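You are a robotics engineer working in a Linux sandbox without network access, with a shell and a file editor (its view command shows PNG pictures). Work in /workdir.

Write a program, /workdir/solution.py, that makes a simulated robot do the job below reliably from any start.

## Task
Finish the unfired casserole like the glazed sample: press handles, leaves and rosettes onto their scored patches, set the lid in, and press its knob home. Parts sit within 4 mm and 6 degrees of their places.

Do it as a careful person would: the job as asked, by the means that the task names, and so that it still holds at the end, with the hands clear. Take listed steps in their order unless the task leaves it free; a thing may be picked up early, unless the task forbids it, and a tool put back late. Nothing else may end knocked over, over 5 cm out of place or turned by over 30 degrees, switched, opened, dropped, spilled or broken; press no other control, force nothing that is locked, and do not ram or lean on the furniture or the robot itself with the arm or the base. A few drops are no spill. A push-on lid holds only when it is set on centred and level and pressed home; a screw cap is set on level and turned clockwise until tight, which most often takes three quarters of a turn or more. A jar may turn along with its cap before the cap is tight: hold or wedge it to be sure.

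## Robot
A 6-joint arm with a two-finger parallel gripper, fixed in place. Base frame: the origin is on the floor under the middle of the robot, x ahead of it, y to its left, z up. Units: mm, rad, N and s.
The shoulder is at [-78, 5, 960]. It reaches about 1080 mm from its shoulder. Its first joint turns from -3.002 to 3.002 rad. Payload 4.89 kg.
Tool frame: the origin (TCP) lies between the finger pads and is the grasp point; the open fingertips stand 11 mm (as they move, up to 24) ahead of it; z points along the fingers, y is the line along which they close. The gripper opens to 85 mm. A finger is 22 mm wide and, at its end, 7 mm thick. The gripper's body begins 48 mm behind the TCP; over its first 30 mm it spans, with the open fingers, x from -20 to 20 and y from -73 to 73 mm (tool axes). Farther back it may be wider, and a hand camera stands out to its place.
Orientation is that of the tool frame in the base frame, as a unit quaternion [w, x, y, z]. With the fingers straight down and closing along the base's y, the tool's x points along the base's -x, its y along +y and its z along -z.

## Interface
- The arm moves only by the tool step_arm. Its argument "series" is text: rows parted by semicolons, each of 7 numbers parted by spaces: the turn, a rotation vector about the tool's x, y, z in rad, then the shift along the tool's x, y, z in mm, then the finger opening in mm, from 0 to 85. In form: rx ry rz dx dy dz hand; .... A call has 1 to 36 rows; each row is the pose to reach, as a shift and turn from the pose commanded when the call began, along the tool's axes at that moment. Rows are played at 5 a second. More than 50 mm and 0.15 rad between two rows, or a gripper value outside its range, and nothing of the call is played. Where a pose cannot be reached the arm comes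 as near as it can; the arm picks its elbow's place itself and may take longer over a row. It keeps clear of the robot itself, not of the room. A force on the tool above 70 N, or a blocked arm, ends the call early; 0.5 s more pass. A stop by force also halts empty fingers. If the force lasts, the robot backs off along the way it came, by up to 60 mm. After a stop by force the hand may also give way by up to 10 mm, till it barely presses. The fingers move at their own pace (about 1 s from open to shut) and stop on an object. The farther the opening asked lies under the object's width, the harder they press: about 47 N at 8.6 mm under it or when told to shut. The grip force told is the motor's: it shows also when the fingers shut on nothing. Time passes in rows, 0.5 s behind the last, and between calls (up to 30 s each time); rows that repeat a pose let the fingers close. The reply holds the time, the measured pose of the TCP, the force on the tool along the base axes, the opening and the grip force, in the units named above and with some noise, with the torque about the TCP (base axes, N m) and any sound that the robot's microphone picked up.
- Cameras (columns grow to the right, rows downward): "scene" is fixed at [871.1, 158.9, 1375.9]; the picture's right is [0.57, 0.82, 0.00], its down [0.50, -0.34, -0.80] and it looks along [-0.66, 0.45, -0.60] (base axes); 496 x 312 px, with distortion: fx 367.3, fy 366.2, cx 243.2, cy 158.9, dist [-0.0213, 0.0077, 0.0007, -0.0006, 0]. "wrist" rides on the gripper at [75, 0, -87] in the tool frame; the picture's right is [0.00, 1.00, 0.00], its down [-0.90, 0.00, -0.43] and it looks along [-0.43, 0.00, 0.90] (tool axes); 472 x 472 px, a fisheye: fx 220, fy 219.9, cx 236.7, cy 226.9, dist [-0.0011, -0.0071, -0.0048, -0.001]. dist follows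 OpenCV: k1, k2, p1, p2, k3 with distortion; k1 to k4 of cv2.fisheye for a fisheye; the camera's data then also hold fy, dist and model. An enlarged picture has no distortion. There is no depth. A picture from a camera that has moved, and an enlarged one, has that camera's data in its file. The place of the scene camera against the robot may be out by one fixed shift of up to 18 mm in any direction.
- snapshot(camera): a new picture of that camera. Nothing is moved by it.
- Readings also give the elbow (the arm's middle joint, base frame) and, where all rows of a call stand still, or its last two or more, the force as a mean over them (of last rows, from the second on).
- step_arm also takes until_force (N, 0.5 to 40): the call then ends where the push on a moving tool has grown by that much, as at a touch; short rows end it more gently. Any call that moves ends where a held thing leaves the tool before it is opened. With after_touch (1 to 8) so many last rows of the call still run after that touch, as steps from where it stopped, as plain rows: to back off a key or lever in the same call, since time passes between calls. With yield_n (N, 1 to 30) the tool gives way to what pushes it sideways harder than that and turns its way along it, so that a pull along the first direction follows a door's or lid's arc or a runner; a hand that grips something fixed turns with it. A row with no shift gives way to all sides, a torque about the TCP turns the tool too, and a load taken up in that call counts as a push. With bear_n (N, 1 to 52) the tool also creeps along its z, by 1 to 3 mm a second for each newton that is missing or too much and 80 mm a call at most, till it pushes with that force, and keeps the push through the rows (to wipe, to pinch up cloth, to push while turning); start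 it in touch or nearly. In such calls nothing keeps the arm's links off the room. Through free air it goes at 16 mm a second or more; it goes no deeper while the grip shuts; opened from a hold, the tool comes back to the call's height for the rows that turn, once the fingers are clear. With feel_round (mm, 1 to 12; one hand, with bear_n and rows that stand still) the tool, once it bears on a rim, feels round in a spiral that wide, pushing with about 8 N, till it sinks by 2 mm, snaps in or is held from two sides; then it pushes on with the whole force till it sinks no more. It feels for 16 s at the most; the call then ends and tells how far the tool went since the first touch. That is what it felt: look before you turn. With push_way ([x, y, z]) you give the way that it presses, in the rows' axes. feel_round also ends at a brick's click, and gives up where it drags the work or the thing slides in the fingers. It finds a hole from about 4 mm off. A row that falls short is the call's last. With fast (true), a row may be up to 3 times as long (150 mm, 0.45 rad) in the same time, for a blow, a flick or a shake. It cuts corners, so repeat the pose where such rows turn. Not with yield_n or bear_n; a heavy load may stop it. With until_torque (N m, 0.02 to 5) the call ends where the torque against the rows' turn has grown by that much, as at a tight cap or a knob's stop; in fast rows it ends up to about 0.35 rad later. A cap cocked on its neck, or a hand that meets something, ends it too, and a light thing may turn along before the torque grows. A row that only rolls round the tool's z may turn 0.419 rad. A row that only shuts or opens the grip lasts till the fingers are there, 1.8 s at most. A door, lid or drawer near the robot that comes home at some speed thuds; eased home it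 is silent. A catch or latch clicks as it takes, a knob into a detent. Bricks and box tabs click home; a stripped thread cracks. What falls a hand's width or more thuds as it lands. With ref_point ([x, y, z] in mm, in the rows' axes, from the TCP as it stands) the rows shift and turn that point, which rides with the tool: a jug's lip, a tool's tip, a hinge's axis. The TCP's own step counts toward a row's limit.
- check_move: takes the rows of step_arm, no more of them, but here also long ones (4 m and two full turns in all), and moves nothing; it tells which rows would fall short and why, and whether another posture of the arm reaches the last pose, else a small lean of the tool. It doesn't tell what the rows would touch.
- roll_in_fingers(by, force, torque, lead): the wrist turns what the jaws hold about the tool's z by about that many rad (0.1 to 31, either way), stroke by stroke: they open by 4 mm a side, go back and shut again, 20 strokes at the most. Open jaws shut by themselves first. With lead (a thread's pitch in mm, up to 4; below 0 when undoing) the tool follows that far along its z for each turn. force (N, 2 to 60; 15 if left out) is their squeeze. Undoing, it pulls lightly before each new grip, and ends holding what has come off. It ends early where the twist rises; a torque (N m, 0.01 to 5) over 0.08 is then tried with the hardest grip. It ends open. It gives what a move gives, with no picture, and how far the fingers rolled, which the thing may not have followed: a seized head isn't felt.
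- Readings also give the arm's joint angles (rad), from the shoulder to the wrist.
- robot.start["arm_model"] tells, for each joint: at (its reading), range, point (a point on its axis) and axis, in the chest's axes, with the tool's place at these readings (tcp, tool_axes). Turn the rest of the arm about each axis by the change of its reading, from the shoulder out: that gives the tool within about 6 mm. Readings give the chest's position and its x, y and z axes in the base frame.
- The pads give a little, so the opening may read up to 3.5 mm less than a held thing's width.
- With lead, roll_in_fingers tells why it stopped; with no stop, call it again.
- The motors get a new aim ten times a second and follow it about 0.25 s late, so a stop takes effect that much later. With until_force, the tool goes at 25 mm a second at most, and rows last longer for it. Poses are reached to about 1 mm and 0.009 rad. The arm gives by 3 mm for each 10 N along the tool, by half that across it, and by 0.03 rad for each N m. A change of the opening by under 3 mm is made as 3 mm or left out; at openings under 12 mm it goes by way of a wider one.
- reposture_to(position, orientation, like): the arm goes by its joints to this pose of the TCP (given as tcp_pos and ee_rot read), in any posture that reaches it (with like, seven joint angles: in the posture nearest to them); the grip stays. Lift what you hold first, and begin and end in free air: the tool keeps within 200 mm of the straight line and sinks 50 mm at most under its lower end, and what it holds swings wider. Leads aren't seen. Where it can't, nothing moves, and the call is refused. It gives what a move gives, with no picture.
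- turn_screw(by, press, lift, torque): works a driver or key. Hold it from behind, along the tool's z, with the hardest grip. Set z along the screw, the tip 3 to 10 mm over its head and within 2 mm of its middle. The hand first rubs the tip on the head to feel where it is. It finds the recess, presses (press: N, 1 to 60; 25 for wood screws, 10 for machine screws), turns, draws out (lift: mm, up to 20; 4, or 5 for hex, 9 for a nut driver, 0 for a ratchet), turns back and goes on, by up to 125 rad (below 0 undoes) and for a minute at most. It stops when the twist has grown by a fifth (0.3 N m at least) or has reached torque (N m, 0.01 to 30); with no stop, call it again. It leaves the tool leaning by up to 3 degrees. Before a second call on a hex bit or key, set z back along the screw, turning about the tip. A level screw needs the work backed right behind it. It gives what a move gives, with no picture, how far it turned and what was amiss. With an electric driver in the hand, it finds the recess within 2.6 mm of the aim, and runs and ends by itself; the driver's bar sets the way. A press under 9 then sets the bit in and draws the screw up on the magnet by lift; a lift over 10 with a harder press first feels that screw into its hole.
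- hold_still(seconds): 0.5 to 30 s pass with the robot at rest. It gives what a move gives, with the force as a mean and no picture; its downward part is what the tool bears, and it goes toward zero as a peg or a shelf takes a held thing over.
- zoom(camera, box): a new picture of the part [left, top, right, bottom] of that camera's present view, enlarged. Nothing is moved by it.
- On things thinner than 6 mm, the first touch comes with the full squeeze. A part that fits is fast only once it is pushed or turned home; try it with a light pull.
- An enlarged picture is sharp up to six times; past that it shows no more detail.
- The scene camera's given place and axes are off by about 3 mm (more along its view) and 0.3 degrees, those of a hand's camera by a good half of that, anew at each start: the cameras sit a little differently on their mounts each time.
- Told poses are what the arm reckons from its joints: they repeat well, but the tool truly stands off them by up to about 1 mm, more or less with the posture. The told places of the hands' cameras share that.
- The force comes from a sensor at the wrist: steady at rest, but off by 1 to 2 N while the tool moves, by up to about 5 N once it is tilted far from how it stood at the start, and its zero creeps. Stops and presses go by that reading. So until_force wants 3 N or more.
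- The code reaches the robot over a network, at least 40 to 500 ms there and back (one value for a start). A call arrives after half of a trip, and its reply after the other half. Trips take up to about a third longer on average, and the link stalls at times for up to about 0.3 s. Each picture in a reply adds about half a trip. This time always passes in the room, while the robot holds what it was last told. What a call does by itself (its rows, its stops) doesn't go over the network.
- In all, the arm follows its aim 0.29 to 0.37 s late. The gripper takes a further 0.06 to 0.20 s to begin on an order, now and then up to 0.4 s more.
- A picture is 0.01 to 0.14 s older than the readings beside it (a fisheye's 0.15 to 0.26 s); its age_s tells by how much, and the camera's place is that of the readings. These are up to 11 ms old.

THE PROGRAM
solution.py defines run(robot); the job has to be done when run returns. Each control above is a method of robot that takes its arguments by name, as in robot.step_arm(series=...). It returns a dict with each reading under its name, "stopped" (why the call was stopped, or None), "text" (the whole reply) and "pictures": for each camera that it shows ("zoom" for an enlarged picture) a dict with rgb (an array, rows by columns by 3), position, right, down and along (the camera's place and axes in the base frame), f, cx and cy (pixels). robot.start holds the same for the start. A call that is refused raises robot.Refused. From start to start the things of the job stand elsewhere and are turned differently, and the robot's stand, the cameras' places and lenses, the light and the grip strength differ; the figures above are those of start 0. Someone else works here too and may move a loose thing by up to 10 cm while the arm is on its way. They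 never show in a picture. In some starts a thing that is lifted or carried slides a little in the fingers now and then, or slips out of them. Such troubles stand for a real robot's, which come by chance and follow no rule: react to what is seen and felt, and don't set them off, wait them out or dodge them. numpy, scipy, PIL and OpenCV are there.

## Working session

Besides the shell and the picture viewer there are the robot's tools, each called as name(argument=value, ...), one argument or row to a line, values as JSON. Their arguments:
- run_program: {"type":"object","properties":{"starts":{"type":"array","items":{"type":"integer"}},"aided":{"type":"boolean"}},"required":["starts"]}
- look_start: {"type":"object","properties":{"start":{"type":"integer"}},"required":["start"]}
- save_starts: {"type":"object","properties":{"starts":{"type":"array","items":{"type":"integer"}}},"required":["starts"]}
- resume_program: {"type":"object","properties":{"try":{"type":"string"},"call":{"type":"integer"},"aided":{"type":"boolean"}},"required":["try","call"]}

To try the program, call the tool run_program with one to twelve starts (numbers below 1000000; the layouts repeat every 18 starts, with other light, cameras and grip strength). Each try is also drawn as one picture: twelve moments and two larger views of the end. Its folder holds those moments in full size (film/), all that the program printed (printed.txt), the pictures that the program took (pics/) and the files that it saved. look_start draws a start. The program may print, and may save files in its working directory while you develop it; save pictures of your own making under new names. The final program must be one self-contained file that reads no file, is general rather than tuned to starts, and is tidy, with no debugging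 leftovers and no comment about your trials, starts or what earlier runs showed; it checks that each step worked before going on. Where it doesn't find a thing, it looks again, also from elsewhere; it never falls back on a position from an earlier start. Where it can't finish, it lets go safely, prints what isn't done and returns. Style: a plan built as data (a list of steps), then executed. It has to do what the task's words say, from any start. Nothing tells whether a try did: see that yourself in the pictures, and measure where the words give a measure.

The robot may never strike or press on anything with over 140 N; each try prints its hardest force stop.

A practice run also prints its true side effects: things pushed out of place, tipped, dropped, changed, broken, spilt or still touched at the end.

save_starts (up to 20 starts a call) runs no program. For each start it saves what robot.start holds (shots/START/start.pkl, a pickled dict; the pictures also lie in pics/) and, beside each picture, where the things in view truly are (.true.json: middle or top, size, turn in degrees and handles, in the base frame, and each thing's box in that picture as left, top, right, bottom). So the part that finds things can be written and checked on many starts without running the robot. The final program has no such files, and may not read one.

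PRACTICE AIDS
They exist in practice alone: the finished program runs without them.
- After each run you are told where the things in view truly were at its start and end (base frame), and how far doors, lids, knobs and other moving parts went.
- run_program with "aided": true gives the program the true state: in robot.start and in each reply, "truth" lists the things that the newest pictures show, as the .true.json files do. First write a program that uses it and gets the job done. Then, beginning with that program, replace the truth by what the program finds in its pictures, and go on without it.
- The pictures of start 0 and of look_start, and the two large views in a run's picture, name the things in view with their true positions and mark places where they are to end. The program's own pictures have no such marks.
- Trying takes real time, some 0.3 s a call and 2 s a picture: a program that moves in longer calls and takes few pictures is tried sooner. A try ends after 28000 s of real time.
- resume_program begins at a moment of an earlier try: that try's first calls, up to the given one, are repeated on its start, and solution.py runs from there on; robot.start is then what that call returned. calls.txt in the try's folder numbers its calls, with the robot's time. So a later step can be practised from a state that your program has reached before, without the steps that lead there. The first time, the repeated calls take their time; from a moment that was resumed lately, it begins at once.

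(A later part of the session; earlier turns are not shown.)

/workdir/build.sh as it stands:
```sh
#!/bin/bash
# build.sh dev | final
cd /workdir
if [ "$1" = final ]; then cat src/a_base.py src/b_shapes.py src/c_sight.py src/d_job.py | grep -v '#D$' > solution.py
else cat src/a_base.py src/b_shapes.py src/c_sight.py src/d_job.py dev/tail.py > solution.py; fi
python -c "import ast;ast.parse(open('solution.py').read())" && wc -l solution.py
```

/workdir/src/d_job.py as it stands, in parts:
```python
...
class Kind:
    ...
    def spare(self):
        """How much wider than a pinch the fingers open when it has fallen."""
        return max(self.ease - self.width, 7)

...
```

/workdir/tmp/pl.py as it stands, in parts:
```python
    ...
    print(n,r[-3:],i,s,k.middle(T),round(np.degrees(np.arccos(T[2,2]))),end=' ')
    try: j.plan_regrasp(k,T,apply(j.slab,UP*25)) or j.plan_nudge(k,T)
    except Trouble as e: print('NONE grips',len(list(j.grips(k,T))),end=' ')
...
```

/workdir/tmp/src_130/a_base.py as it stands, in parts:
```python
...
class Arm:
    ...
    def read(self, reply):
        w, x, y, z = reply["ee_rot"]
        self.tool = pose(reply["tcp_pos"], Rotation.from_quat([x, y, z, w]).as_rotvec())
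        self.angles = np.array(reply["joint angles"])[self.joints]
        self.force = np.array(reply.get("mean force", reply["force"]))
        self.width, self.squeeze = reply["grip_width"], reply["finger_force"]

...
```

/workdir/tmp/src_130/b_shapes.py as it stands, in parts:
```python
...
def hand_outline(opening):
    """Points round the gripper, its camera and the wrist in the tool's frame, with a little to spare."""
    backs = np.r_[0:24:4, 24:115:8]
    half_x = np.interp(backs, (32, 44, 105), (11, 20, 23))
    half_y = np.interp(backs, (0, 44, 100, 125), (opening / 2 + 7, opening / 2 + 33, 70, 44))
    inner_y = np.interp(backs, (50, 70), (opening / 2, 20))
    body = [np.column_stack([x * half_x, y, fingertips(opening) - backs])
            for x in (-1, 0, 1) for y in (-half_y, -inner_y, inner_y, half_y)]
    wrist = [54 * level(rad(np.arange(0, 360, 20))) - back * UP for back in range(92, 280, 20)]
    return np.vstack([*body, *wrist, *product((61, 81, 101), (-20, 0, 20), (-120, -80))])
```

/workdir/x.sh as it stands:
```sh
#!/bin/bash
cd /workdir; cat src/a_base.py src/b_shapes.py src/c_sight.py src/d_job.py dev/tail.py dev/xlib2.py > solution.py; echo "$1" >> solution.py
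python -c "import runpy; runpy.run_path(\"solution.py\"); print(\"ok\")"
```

View /workdir/tmp/m.png

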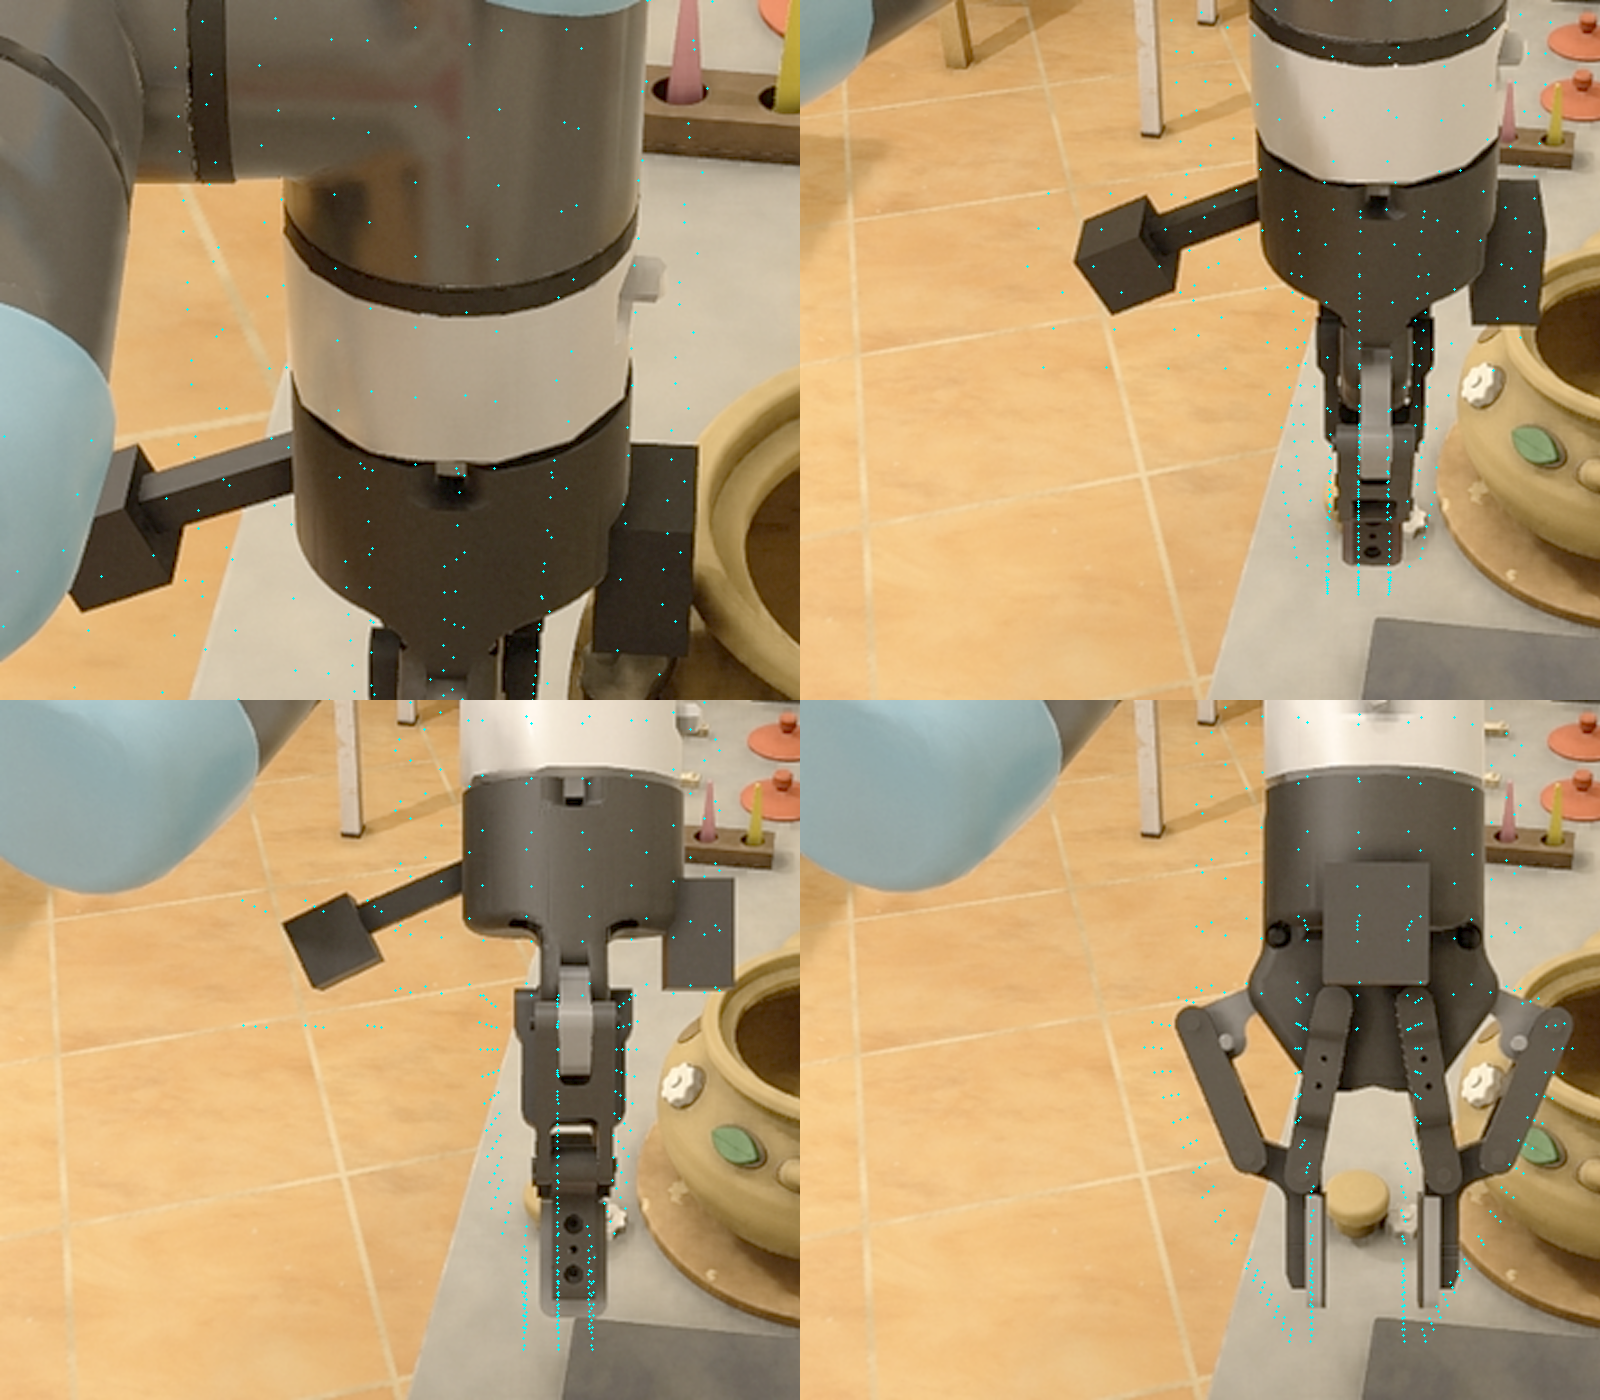

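```bash
cd /workdir && sed -i 's/    try: j.plan_regrasp(k,T,apply(j.slab,UP\*25)) or j.plan_nudge(k,T)/    try: j.plan_regrasp(k,T,apply(j.slab,UP*25)) or j.plan_nudge(k,T) or print("NONE",end=" ")/' tmp/pl.py && (OMP_NUM_THREADS=1 timeout 560 python tmp/pl.py > tmp/pl_before.txt 2>&1 &) ; sleep 8; cd /workdir; python - <<'EOF'
p='src/b_shapes.py'; s=open(p).read()
def rep(a,b):
    global s
    assert s.count(a)==1,(s.count(a),a)
    s=s.replace(a,b)
rep('''"""Points round the gripper, its camera and the wrist in the tool's frame, with a little to spare."""''','''"""Points round the gripper, its camera, the box opposite that and the wrist, with a little to spare."""''')
rep('''    return np.vstack([*body, *wrist, *product((61, 81, 101), (-20, 0, 20), (-120, -80))])
''','''    camera = product((61, 81, 101), (-20, 0, 20), (-120, -80))
    box = product((-55, -42, -29), range(-18, 19, 9), range(-123, -80, 6))
    return np.vstack([*body, *wrist, [*camera, *box]])
''')
open(p,'w').write(s)
EOF
OMP_NUM_THREADS=1 timeout 560 python tmp/pl.py > tmp/pl_after.txt 2>&1; for f in before after; do echo $f $(wc -l < tmp/pl_$f.txt) regrasp $(grep -c regrasp tmp/pl_$f.txt) nudge $(grep -c nudge tmp/pl_$f.txt) none $(grep -c NONE tmp/pl_$f.txt); done; diff <(sed -E 's/ [0-9.]+ s$//' tmp/pl_before.txt) <(sed -E 's/ [0-9.]+ s$//' tmp/pl_after.txt); ./x.sh "def body(j): again(j, range(5), 5, 5, 12); _print(*NOTES, sep=chr(10))"
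```

```text
before 71 regrasp 55 nudge 13 none 3
after 71 regrasp 54 nudge 14 none 3
1c1
< 0 100 37 HANDLE [553.1 568.6 780.7] 0    regrasp 1488 -6.8 lean 0.0 -0.4 w 11.4 tip 0.0 room 13.8
---
> 0 100 37 HANDLE [553.1 568.6 780.7] 0    regrasp 1485 -6.8 lean 0.0 -0.4 w 11.4 tip 0.0 room 13.8
3c3
< 2 100 156 LEAF [402.3 511.7 743.3] 27    nudge 48.0 12 5 0 -15
---
> 2 100 156 LEAF [402.3 511.7 743.3] 27    nudge 48.0 12 5 0.3 -21
5c5
< 4 100 583 KNOB [217.5 768.7 754.1] 180    regrasp 860 132.8 lean -44.0 60.0 w 37.2 tip 75.8 room 2.2
---
> 4 100 583 KNOB [217.5 768.7 754.1] 180    regrasp 856 132.8 lean -44.0 60.0 w 37.2 tip 75.8 room 2.2
8c8
< 7 101 291 LEAF [292.6 572.9 744.6] 178    regrasp 9 126.6 lean 60.0 -44.0 w 16.8 tip 74.0 room 0.9
---
> 7 101 291 LEAF [292.6 572.9 744.6] 178    regrasp 8 126.6 lean 60.0 -44.0 w 16.8 tip 74.0 room 0.9
13c13
< 12 102 300 ROSETTE [303.8 429.1 743.9] 179    regrasp 104 132.4 lean 60.0 -44.0 w 24 tip 75.6 room 0.2
---
> 12 102 300 ROSETTE [303.8 429.1 743.9] 179    regrasp 103 132.4 lean 60.0 -44.0 w 24 tip 75.6 room 0.2
19c19
< 18 103 73 HANDLE [316.  565.1 754.1] 142    regrasp 29 138.0 lean 0.0 -44.0 w 57.5 tip 101.3 room 5.5
---
> 18 103 73 HANDLE [316.  565.1 754.1] 142    regrasp 26 138.0 lean 0.0 -44.0 w 57.5 tip 101.3 room 4.9
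26c26
< 25 100 37 HANDLE [461.6 570.4 747.7] 102    regrasp 1 161.5 lean 0.0 -44.0 w 57.5 tip 58.0 room 0.7
---
> 25 100 37 HANDLE [461.6 570.4 747.7] 102    nudge -144.0 -6 2.5 0.3 -42
34c34
< 33 101 547 LEAF [390.  569.2 769.6] 3    regrasp 49 2.5 lean 0.0 0.9 w 16.8 tip 0.0 room 1.4
---
> 33 101 547 LEAF [390.  569.2 769.6] 3    regrasp 48 2.5 lean 0.0 0.9 w 16.8 tip 0.0 room 1.4
38c38
< 37 102 37 HANDLE [448.9 470.6 772.1] 98    regrasp 141 112.4 lean 0.0 -44.0 w 57.5 tip 53.8 room 6.9
---
> 37 102 37 HANDLE [448.9 470.6 772.1] 98    regrasp 140 112.4 lean 0.0 -44.0 w 57.5 tip 53.8 room 6.9
44c44
< 43 103 81 HANDLE [283.1 563.6 752.2] 85    regrasp 32 111.5 lean 0.0 -44.0 w 15.3 tip 28.8 room 1.6
---
> 43 103 81 HANDLE [283.1 563.6 752.2] 85    regrasp 30 126.8 lean 0.0 -44.0 w 15.3 tip 28.8 room 1.5
48,49c48,49
< 47 103 315 ROSETTE [238.2 541.4 743.9] 179    regrasp 63 131.8 lean 60.0 -44.0 w 24 tip 75.4 room 0.4
< 48 103 326 ROSETTE [416.9 519.8 777.4] 89    regrasp 250 28.2 lean 0.0 60.0 w 24 tip 29.1 room 4.3
---
> 47 103 315 ROSETTE [238.2 541.4 743.9] 179    regrasp 60 131.8 lean 60.0 -44.0 w 24 tip 75.4 room 0.4
> 48 103 326 ROSETTE [416.9 519.8 777.4] 89    regrasp 248 28.2 lean 0.0 60.0 w 24 tip 29.1 room 4.3
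65,66c65,66
< 64 106 44 HANDLE [400.5 566.8 771.7] 95    regrasp 178 41.4 lean 60.0 -35.4 w 57.5 tip 0.0 room 2.6
< 65 106 62 HANDLE [468.3 525.5 781. ] 1    regrasp 1708 -6.7 lean 0.0 1.0 w 11.4 tip 0.0 room 14.2
---
> 64 106 44 HANDLE [400.5 566.8 771.7] 95    regrasp 177 41.4 lean 60.0 -35.4 w 57.5 tip 0.0 room 2.6
> 65 106 62 HANDLE [468.3 525.5 781. ] 1    regrasp 1707 -6.7 lean 0.0 1.0 w 11.4 tip 0.0 room 14.2
ok
```

resume_program(
  try="138_start7005",
  call=184,
)

```text
start 7005: the program ran to its end; ended at 633 s after 101 calls; force stops 0; side effects: none; picture: runs/141_start7005/film.png
truly, at the start (base frame, mm): loop handle middle [491.0, 531.0, 780.0], turned 47.0 degrees; loop handle middle [549.0, 476.0, 780.0], turned 47.0 degrees; clay leaf middle [436.0, 473.0, 769.0], turned -43.0 degrees; clay leaf middle [494.0, 418.0, 769.0], turned -43.0 degrees; clay rosette middle [381.0, 414.0, 769.0], turned -43.0 degrees; clay rosette middle [439.0, 360.0, 769.0], turned -43.0 degrees; knobless lid middle [178.0, 781.0, 757.0], turned 127.0 degrees; clay knob middle [242.0, 463.0, 754.0], turned 2.0 degrees; slate slab middle [465.0, 445.0, 752.0], turned -43.0 degrees; unfired casserole middle [315.0, 605.0, 803.0], turned -45.0 degrees; red tape gun middle [633.0, 271.0, 769.0], turned 55.0 degrees
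truly, at the end (base frame, mm): loop handle middle [381.0, 533.0, 844.0], turned 45.0 degrees; loop handle middle [243.0, 673.0, 844.0], turned 44.0 degrees; clay leaf middle [223.0, 617.0, 836.0], turned -99.0 degrees; clay leaf middle [326.0, 514.0, 836.0], turned 9.0 degrees; clay rosette middle [270.0, 523.0, 836.0], turned 63.0 degrees; clay rosette middle [231.0, 562.0, 836.0], turned -154.0 degrees; knobless lid middle [178.0, 781.0, 757.0], turned 127.0 degrees; clay knob middle [239.0, 461.0, 754.0], turned 3.0 degrees; unfired casserole middle [312.0, 603.0, 803.0], turned -45.0 degrees; slate slab middle [465.0, 445.0, 752.0], turned -43.0 degrees; glazed sample middle [456.0, 916.0, 929.0], turned -45.0 degrees; yellow witness cone middle [13.0, 819.0, 774.0], turned -45.0 degrees; pink witness cone middle [-13.0, 794.0, 774.0], turned -45.0 degrees; white witness cone middle [-38.0, 768.0, 774.0], turned -45.0 degrees; dark cone rack middle [-14.0, 792.0, 748.0], turned 45.0 degrees; sample plinth middle [456.0, 916.0, 795.0], turned -45.0 degrees
truly, parts that move: brown carton left top flap turns from 90 (shut) to 0 (open) degrees: 0 at the start, 0 to 0 on the way, 0 at the end; brown carton left wall turns from 90 (shut) to 0 (open) degrees: 2 at the start, 2 to 2 on the way, 2 at the end
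survey 0.73,0.30,0.77,0.40 #1 c2
   lid 178.1,779.7 487.1,878.7 #1 c2
   knob 241.1,464.7 13.1,809.7 #1 c2
pot 312.7,603.7 -135.2 mount 0.9,-1.3,-2.8 0.88,0.84,0.85 #5 c10
sample -323.1,-123.9 0.66 #7 c13
   check -0.6,1.5,-0.0,-0.0 0.41,0.02 #9 c16
   check 2.2,3.2,-0.0,-0.2 0.50,0.02 #11 c19
   found knob 241.8,463.2,740.0 0.00 #25 c35
   locate rosette 260.5,485.2,743.8 1.6 0.92 0.82,0.78,0.86 #31 c45
   found knob 241.7,463.1,740.0 0.00 #38 c53
   regrasp 4.0 16.0 lean -30.0 -30.0 w 24.0 tip 0.00 room 1.7 #43 c59
   width 24.1 17.9 #43 c63
   down 0.38 #43 c69
   found rosette 468.2,445.6,765.0 35.9 #45 c75
rosette at 468.0,445.3,765.0 lean 0.00 24.1 17.7 #47 c80
   touch 0.2,0.7,-0.2,-0.1 proud 0.27 #50 c89
   force 3.5 #50 c89
   eased 0.3,0.7,-0.3,-0.0 gap 2.6 #52 c93
   check 0.8,-0.0,0.0,-0.2 0.80,0.99 #54 c99
```

resume_program(
  try="130_start5001",
  call=204,
)

```text
start 5001: the program ran to its end; ended at 692 s after 155 calls; force stops 0; side effects: none; picture: runs/142_start5001/film.png
truly, at the start (base frame, mm): loop handle middle [558.0, 583.0, 780.0], turned 46.0 degrees; loop handle middle [615.0, 527.0, 780.0], turned 46.0 degrees; clay leaf middle [502.0, 525.0, 769.0], turned -44.0 degrees; clay leaf middle [559.0, 470.0, 769.0], turned -44.0 degrees; clay rosette middle [446.0, 468.0, 769.0], turned -44.0 degrees; clay rosette middle [504.0, 412.0, 769.0], turned -44.0 degrees; knobless lid middle [162.0, 774.0, 757.0], turned 59.0 degrees; clay knob middle [311.0, 534.0, 754.0], turned -57.0 degrees; slate slab middle [531.0, 497.0, 752.0], turned -44.0 degrees; red tape gun middle [704.0, 342.0, 769.0], turned 55.0 degrees
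truly, at the end (base frame, mm): loop handle middle [451.0, 605.0, 844.0], turned 45.0 degrees; loop handle middle [312.0, 743.0, 844.0], turned 45.0 degrees; clay leaf middle [396.0, 585.0, 837.0], turned -170.0 degrees; clay leaf middle [293.0, 687.0, 836.0], turned 82.0 degrees; clay rosette middle [341.0, 592.0, 835.0], turned 63.0 degrees; clay rosette middle [302.0, 631.0, 836.0], turned 153.0 degrees; knobless lid middle [162.0, 774.0, 757.0], turned 59.0 degrees; clay knob middle [315.0, 536.0, 754.0], turned -62.0 degrees; unfired casserole middle [382.0, 674.0, 803.0], turned -44.0 degrees; slate slab middle [531.0, 497.0, 752.0], turned -44.0 degrees; glazed sample middle [527.0, 986.0, 929.0], turned -45.0 degrees; yellow witness cone middle [84.0, 890.0, 774.0], turned -45.0 degrees; pink witness cone middle [58.0, 864.0, 774.0], turned -45.0 degrees; white witness cone middle [33.0, 839.0, 774.0], turned -45.0 degrees; dark cone rack middle [57.0, 863.0, 748.0], turned 45.0 degrees; sample plinth middle [527.0, 986.0, 795.0], turned -45.0 degrees
press on the second rosette: the rosette is not where it was #35 c51
survey 0.75,0.34,0.90,0.44 #1 c2
   lid 163.2,777.0 #1 c2
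   knob 313.2,534.0 82.2,882.0 #1 c2
pot 383.0,674.6 -134.4 mount -0.2,-0.2,2.0 0.88,0.84,0.88 #5 c10
sample -324.8,-118.9 0.68 #7 c13
   check 0.3,2.8,0.0,2.3 0.45,0.03 #9 c16
   check 2.5,3.4,-0.0,0.4 0.54,0.01 #11 c19
   found knob 310.8,533.2,740.0 0.00 #31 c42
   locate rosette 326.9,561.2,743.9 0.82 0.96 0.85,0.86,0.88 #34 c49
press on the second rosette: the rosette is not where it was #35 c51
   check -0.0,2.2,0.0,2.2 0.38,0.01 #37 c56
   check 2.3,3.5,-0.0,-2.0 0.44,0.01 #39 c59
   found rosette 326.9,561.3,740.0 7.7 #41 c62
   found knob 310.6,533.4,740.0 0.00 #53 c75
   locate rosette 327.0,561.3,743.6 1.6 0.99 1.00,0.77,0.91 #57 c83
   regrasp 6.0 15.6 lean -30.0 -28.4 w 24.0 tip 0.00 room 1.6 #58 c86
   width 24.0 17.7 #58 c90
   down 0.87 #58 c96
   found rosette 533.9,498.7,765.0 25.3 #60 c102
rosette at 533.4,498.0,765.0 lean 0.00 24.0 18.4 #62 c107
   touch -0.5,0.7,-0.1,6.2 proud 0.69 #65 c116
   touch 0.4,-0.2,-0.1,0.5 proud 0.38 #67 c123
   force 4.1 #67 c124
   eased 0.4,-2.2,0.0,1.0 gap -0.3 #69 c128
   touch 0.3,0.3,-0.3,3.0 proud 0.23 #71 c136
   touch 0.45,0.48,0.10,0.23 proud 0.86 #73 c143
   force 4.1 #73 c143
   eased 0.54,0.50,0.12,0.00 gap 2.1 #75 c147
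   check 0.9,-0.7,0.0,0.1 0.85,0.99 #77 c153
```

```bash
cd /workdir && ./build.sh final; cp solution.py tmp/final_143.py; wc solution.py; grep -nE 'note\(|LOG|#D|truth|open\(' solution.py; awk 'length>120' solution.py | wc -l; python -c "import ast;ast.parse(open('solution.py').read())"; diff tmp/final_138.py solution.py; python -m pyflakes solution.py
```

```text
1526 solution.py
 1526  9763 77394 solution.py
0
404c404
<     """Points round the gripper, its camera and the wrist in the tool's frame, with a little to spare."""
---
>     """Points round the gripper, its camera, the box opposite that and the wrist, with a little to spare."""
412c412,414
<     return np.vstack([*body, *wrist, *product((61, 81, 101), (-20, 0, 20), (-120, -80))])
---
>     camera = product((61, 81, 101), (-20, 0, 20), (-120, -80))
>     box = product((-55, -42, -29), range(-18, 19, 9), range(-123, -80, 6))
>     return np.vstack([*body, *wrist, [*camera, *box]])
python3.13: No module named pyflakes
```

```bash
cd /workdir && cat tmp/judge.py; sed -n 1,330p solution.py
```

```text
# judge.py: lines "start: x y z yaw ..." for 2 handles, 2 leaves, 2 rosettes, lid, knob, pot
import sys,numpy as np
c=np.cos(np.radians(46))
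for line in sys.stdin:
    if not line.strip(): continue
    s,rest=line.split(':'); v=np.array(rest.replace(',',' ').split(),float).reshape(9,4); pot=v[8]; d=[];a=[]
    for i,(r,z,deg,per) in enumerate([(98.3,40.7,90,180)]*2+[(90.3,33.1,54,180)]*2+[(90.3,33.1,18,45)]*2):
        best=min(((np.linalg.norm(v[i,:3]-pot[:3]-(r*np.cos(b),r*np.sin(b),z)),b) for b in np.radians(pot[3]-90+np.array([deg,-deg]))))
        y=np.radians(v[i,3]-90)-best[1]; own=np.degrees(np.arctan2(np.sin(y)/c,np.cos(y)))
        d.append(best[0]); a.append(abs((own+per/2)%per-per/2))
    d+=[np.linalg.norm(v[6,:3]-pot[:3]-(0,0,70)),np.linalg.norm(v[7,:3]-v[6,:3]-(0,0,20))]
    print(s,'worst %.1f mm %.1f deg'%(max(d),max(a)),'OK' if max(d)<4 and max(a)<6 else 'BAD')
"""Finish the unfired casserole: press on handles, leaves and rosettes, set the lid in, press its knob home.

Lengths are in mm, angles in rad unless said otherwise, and poses are 4 x 4 matrices in the base frame.
"""
from contextlib import suppress
from dataclasses import dataclass, replace
from itertools import islice, product

import cv2
import numpy as np
from scipy import ndimage
from scipy.spatial.transform import Rotation

# ---------------------------------------------------------------- geometry

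UP = np.array([0.0, 0.0, 1.0])
inv = np.linalg.inv
norm = np.linalg.norm
rad = np.radians


def unit(v):
    v = np.asarray(v, float)
    return v / norm(v, axis=-1, keepdims=True)


def level(angle):
    """Level unit vector(s) with this bearing."""
    return np.stack([np.cos(angle), np.sin(angle), np.zeros_like(angle, float)], -1)


def bearing(v):
    return np.arctan2(v[1], v[0])


def wrap(angle, period=2 * np.pi):
    return (angle + period / 2) % period - period / 2


def pose(place=(0, 0, 0), turn=(0, 0, 0)):
    T = np.eye(4)
    T[:3, :3], T[:3, 3] = Rotation.from_rotvec(turn).as_matrix(), place
    return T


def frame(place, z, x):
    """The pose at place with this z axis, and its x axis as near to x as can be."""
    z = unit(z)
    y = unit(np.cross(z, x))
    T = pose(place)
    T[:3, :3] = np.column_stack([np.cross(y, z), y, z])
    return T


def moved(T, shift):
    return pose(shift) @ T


def at_height(T, z):
    return moved(T, UP * (z - T[2, 3]))


def apply(T, points):
    return np.asarray(points) @ T[:3, :3].T + T[:3, 3]


def lowest(T, points):
    return apply(T, points)[:, 2].min()


def turn_of(T):
    return Rotation.from_matrix(T[:3, :3]).as_rotvec()


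# ---------------------------------------------------------------- arm

BENCH = 740
CLEAR_HEIGHT = BENCH + 315
LINK_RADIUS = 62
PLUMB_REACH = 890       # how far out the arm reaches with its fingers straight down


class Trouble(Exception):
    """A step did not work out; it may be tried again."""


class Slipped(Trouble):
    """The held thing has left the fingers."""


class OutOfReach(Trouble):
    """The arm cannot get to a pose."""


class Lost(Trouble):
    """A thing is nowhere to be seen."""


class Arm:
    """Moves the tool through poses, and knows which poses it can reach."""

    def __init__(self, robot):
        self.robot = robot
        start, model = robot.start, robot.start["arm_model"]
        chest = pose(start["chest position"])
        chest[:3, :3] = np.transpose(start["chest axes"])
        self.joints = [i for i, axis in enumerate(model["axis"]) if norm(axis) > 0.5]
        self.zero = np.array(model["at"])[self.joints]
        self.limits = np.array(model["range"])[self.joints]
        self.points = apply(chest, model["point"])[self.joints]
        self.axes = unit(np.array(model["axis"])[self.joints] @ chest[:3, :3].T)
        self.home = chest @ frame(model["tcp"], model["tool_axes"][2], model["tool_axes"][0])
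        self.read(start)
        self.aim, self.hand, self.rest = self.tool, 85.0, self.force

    def read(self, reply):
        w, x, y, z = reply["ee_rot"]
        self.tool = pose(reply["tcp_pos"], Rotation.from_quat([x, y, z, w]).as_rotvec())
        self.angles = np.array(reply["joint angles"])[self.joints]
        self.force = np.array(reply.get("mean force", reply["force"]))
        self.width, self.squeeze = reply["grip_width"], reply["finger_force"]

    def outward(self, place):
        """The level direction from the robot to a place."""
        return level(bearing(place - self.points[0]))

    def forward(self, angles):
        """The tool's pose at these joint angles, and the joints' axes and places."""
        T, axes, points = np.eye(4), [], []
        for axis, point, angle in zip(self.axes, self.points, angles - self.zero):
            axes.append(T[:3, :3] @ axis)
            points.append(apply(T, point))
            T = T @ pose(point, axis * angle) @ pose(-point)
        return T @ self.home, np.array(axes), np.array(points)

    def solve(self, goal, spare=0.02):
        """Joint angles for a pose in the arm's present posture, with some roll of the wrist to spare; or None."""
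        angles = self.angles.copy()
        for _ in range(50):
            T, axes, points = self.forward(angles)
            error = np.r_[goal[:3, 3] - T[:3, 3], 300 * turn_of(goal @ inv(T))]
            if norm(error) < 0.3:
                angles[-1] = wrap(angles[-1])
                return angles if abs(angles[-1]) < self.limits[-1, 1] - spare else None
            jacobian = np.hstack([np.cross(axes, T[:3, 3] - points), 300 * axes]).T
            step = np.linalg.solve(jacobian.T @ jacobian + 25 * np.eye(6), jacobian.T @ error)
            angles += step / max(1, abs(step).max() / 0.35)
            angles[:-1] = np.clip(angles[:-1], *self.limits[:-1].T)
        return None

    def reaches(self, *goals, spare=15):
        """Whether all these poses can be reached, with some reach to spare."""
        return all(self.solve(moved(T, self.outward(T[:3, 3]) * extra), 0.3) is not None
                   for T in goals for extra in (spare, 0))

    def links(self, goal):
        """Points along the middle of the forearm and the wrist, with the tool at a pose that it reaches."""
        points = self.forward(self.solve(goal))[2]
        return np.linspace(points[2:-1], points[3:], 15).reshape(-1, 3)

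    def play(self, poses, hand=None, **options):
        """One step_arm call through these poses, with one opening or one for each; gives its reply."""
        openings = np.broadcast_to(self.hand if hand is None else hand, len(poses))
        steps = [inv(self.aim) @ T for T in poses]
        rows = (" ".join(f"{v:.4f}" for v in (*turn_of(S), *S[:3, 3], opening)) for S, opening in zip(steps, openings))
        reply = self.robot.step_arm(series=";".join(rows), **options)
        self.read(reply)
        self.aim, self.hand = self.tool if reply["stopped"] or "bear_n" in options else poses[-1], openings[-1]
        if "left the tool" in (reply["stopped"] or ""):
            raise Slipped("it slipped out of the fingers")
        return reply

    def still(self, rows=4, hand=None, **options):
        return self.play([self.aim] * rows, hand, **options)

    def path(self, goals, step):
        """Rows along straight lines through the goals; wide turns go the way that the joints allow."""
        rows, last, angles = [], self.aim, self.angles
        for goal in goals:
            turn = turn_of(inv(last) @ goal)
            count = int(np.ceil(max(norm(goal[:3, 3] - last[:3, 3]) / step, norm(turn) / 0.12, 1)))
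            ends = self.solve(goal)
            if ends is None and count > 4:
                raise OutOfReach("a pose is out of reach")
            ends = angles if ends is None else ends
            by_joints = abs(ends - angles).max() > 0.4
            if by_joints:
                count = max(count, int(np.ceil(abs(ends - angles).sum() / 0.1)))
            for share in np.arange(1, count) / count:
                T = self.forward(angles + (ends - angles) * share)[0] if by_joints else last @ pose(turn=turn * share)
                T[:3, 3] = last[:3, 3] + (goal[:3, 3] - last[:3, 3]) * share
                rows.append(T)
            rows.append(goal)
            last, angles = goal, ends
        return rows

    def move(self, *goals, hand=None, step=40, touch=None):
        """Go through the goals. With touch (N) it stops at a contact, and tells whether there was one."""
        rows = self.path(goals, step) + [goals[-1]]
        options = {"until_force": touch} if touch else {}
        for first in range(0, len(rows), 36):
            stopped = self.play(rows[first:first + 36], hand, **options)["stopped"]
            if stopped and touch:
                return True
            if stopped:
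                raise Trouble(f"the arm was stopped: {stopped}")
        miss = self.tool[:3, 3] - self.aim[:3, 3]
        if norm(miss) > 6:
            self.aim = self.tool
            raise OutOfReach("the arm fell short")
        self.aim = moved(self.aim, miss / 2)
        return False

    def travel(self, goal, hand=None):
        """Go to a pose by way of a height that clears everything on the bench."""
        self.move(self.above(self.aim), self.above(goal), goal, hand=hand)

    def above(self, T):
        """A pose over T at the travelling height, drawn in toward the robot as far as its reach demands."""
        raised = at_height(T, max(T[2, 3], CLEAR_HEIGHT))
        options = (moved(raised, -pull * self.outward(T[:3, 3])) for pull in range(0, 200, 20))
        return next((option for option in options if self.reaches(option, spare=5)), T)

    def withdraw(self, shift, hand=None, step=15):
        """Take the opened fingers off a thing, which may be told as the thing leaving them."""
        goal = moved(self.aim, shift)
        with suppress(OutOfReach):
            try:
                self.move(goal, hand=hand, step=step)
            except Slipped:
                self.move(goal, step=step)

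    def feel(self, way, depth, force, step):
        """Go this way, by depth at most, till the tool bears lightly on something; gives the pose of the touch."""
        self.still(3)
        self.rest, goal = self.force, moved(self.aim, way * depth)
        while self.move(goal, step=step, touch=force):
            touch = self.aim
            self.play([moved(touch, way)] * 3)
            if self.push(way) > 1:
                return touch
            if (goal - self.aim)[:3, 3] @ way < 0:
                break
        raise Trouble("it met nothing where it was to touch")

    def push(self, way):
        """How much harder the tool pushes this way than before it last felt for something."""
        return (self.rest - self.force) @ way

    def bear(self, way, force):
        """Creep on from a touch, by a few mm at most, till the tool pushes with this force."""
        for _ in range(6):
            if self.push(way) < force:
                self.play([moved(self.aim, way / 2)] * 3)


# ---------------------------------------------------------------- shapes


class Shape:
    """A solid given by its signed distance function. Its origin is the middle of its foot."""

    def __init__(self, distance, radius, height, shell=1.5, tries=300000):
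        self.distance, self.radius, self.height = distance, radius, height
        low, high = np.array([-radius, -radius, 0]) - shell, np.array([radius, radius, height]) + shell
        cloud = np.random.default_rng(0).uniform(low, high, (tries, 3))
        cloud = cloud[abs(distance(cloud) - 0.6 * shell) < 0.4 * shell]
        for _ in range(2):
            slope = np.stack([distance(cloud + d) - distance(cloud - d) for d in 0.1 * np.eye(3)], -1) / 0.2
            self.normals = unit(slope + 1e-9)
            self.points = cloud - self.normals * (distance(cloud) / (norm(slope, axis=1) + 1e-9))[:, None]
            cloud = self.points + self.normals * shell / 2

    def hides(self, points, eye):
        """Which points lie behind the solid, seen from eye."""
        rays = unit(eye - points)
        middle = ((UP * self.height / 2 - points) * rays).sum(1, keepdims=True)
        first = np.maximum(middle - self.radius, 0)
        steps = first + np.linspace(0.1, 1, 24) ** 1.5 * np.maximum(middle + self.radius - first, 0)
        return self.distance(points[:, None] + rays[:, None] * steps[..., None]).min(1) < -0.3

    def grazed(self, eye):
        """Points where the line of sight grazes the solid, the truest first, and their outward directions."""
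        slant = abs(np.einsum("ij,ij->i", self.normals, unit(self.points - eye)))
        chosen = np.flatnonzero(slant < 0.1)
        chosen = chosen[np.argsort(slant[chosen])]
        return self.points[chosen], self.normals[chosen]

    def outline(self, eye, spacing):
        """The grazed points that can be seen from eye, thinned out to this spacing."""
        points, normals = self.grazed(eye)
        cells = np.floor(unit(points - eye) * norm(eye) / spacing) @ (1, 1e4, 1e8)
        chosen = np.unique(cells, return_index=True)[1]
        chosen = chosen[~self.hides(points[chosen], eye)]
        return points[chosen], normals[chosen]

    def resting(self, degrees):
        """Its pose on a level top when it is tipped sideways by so much, with its top toward x."""
        T = pose(turn=(0, rad(degrees), 0)) @ pose(-UP * self.height / 2, UP * np.pi / 2)
        return moved(T, -UP * apply(T, self.points)[:, 2].min())


def turned(profile, swell=lambda angle: 1):
    """Distance function of a profile (radius, height) swept round z; swell scales the radius by the bearing."""
    corners = np.array(profile, float)
    corners = np.vstack([corners, corners[::-1] * (-1, 1)])
    r, z = np.arange(0, corners[:, 0].max() + 8, 0.25), np.arange(-8, corners[:, 1].max() + 8, 0.25)
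    grid = np.stack(np.meshgrid(r, z, indexing="ij"), -1)
    table, inside = np.full(grid.shape[:2], np.inf), np.zeros(grid.shape[:2], bool)
    for a, b in zip(corners, np.roll(corners, 1, 0)):
        share = np.clip((grid - a) @ (b - a) / ((b - a) @ (b - a)), 0, 1)
        table = np.minimum(table, norm(grid - a - share[..., None] * (b - a), axis=-1))
        if a[1] != b[1]:
            crossing = a[0] + (z - a[1]) * (b[0] - a[0]) / (b[1] - a[1])
            inside ^= ((a[1] > z) != (b[1] > z)) & (r[:, None] < crossing)
    table[inside] *= -1

    def distance(p):
        radius = np.hypot(p[..., 0], p[..., 1]) / swell(np.arctan2(p[..., 1], p[..., 0]))
        beyond = np.hypot(np.maximum(radius - r[-1], 0), p[..., 2] - np.clip(p[..., 2], z[0], z[-1]))
        return ndimage.map_coordinates(table, [4 * radius, 4 * (p[..., 2] - z[0])], order=1, mode="nearest") + beyond
    return distance


HANDLE_FOOT = turned([(8.1, 0), (8, 1.5), (5.8, 9.5)])


def handle_distance(p):
    x, y, z = abs(p[..., 0]), p[..., 1], p[..., 2] - 3.5
    arch = np.sqrt((np.hypot(x, np.maximum(z, 0)) - 21.2) ** 2 + y ** 2 + np.minimum(z, 0) ** 2) - 5.8
```

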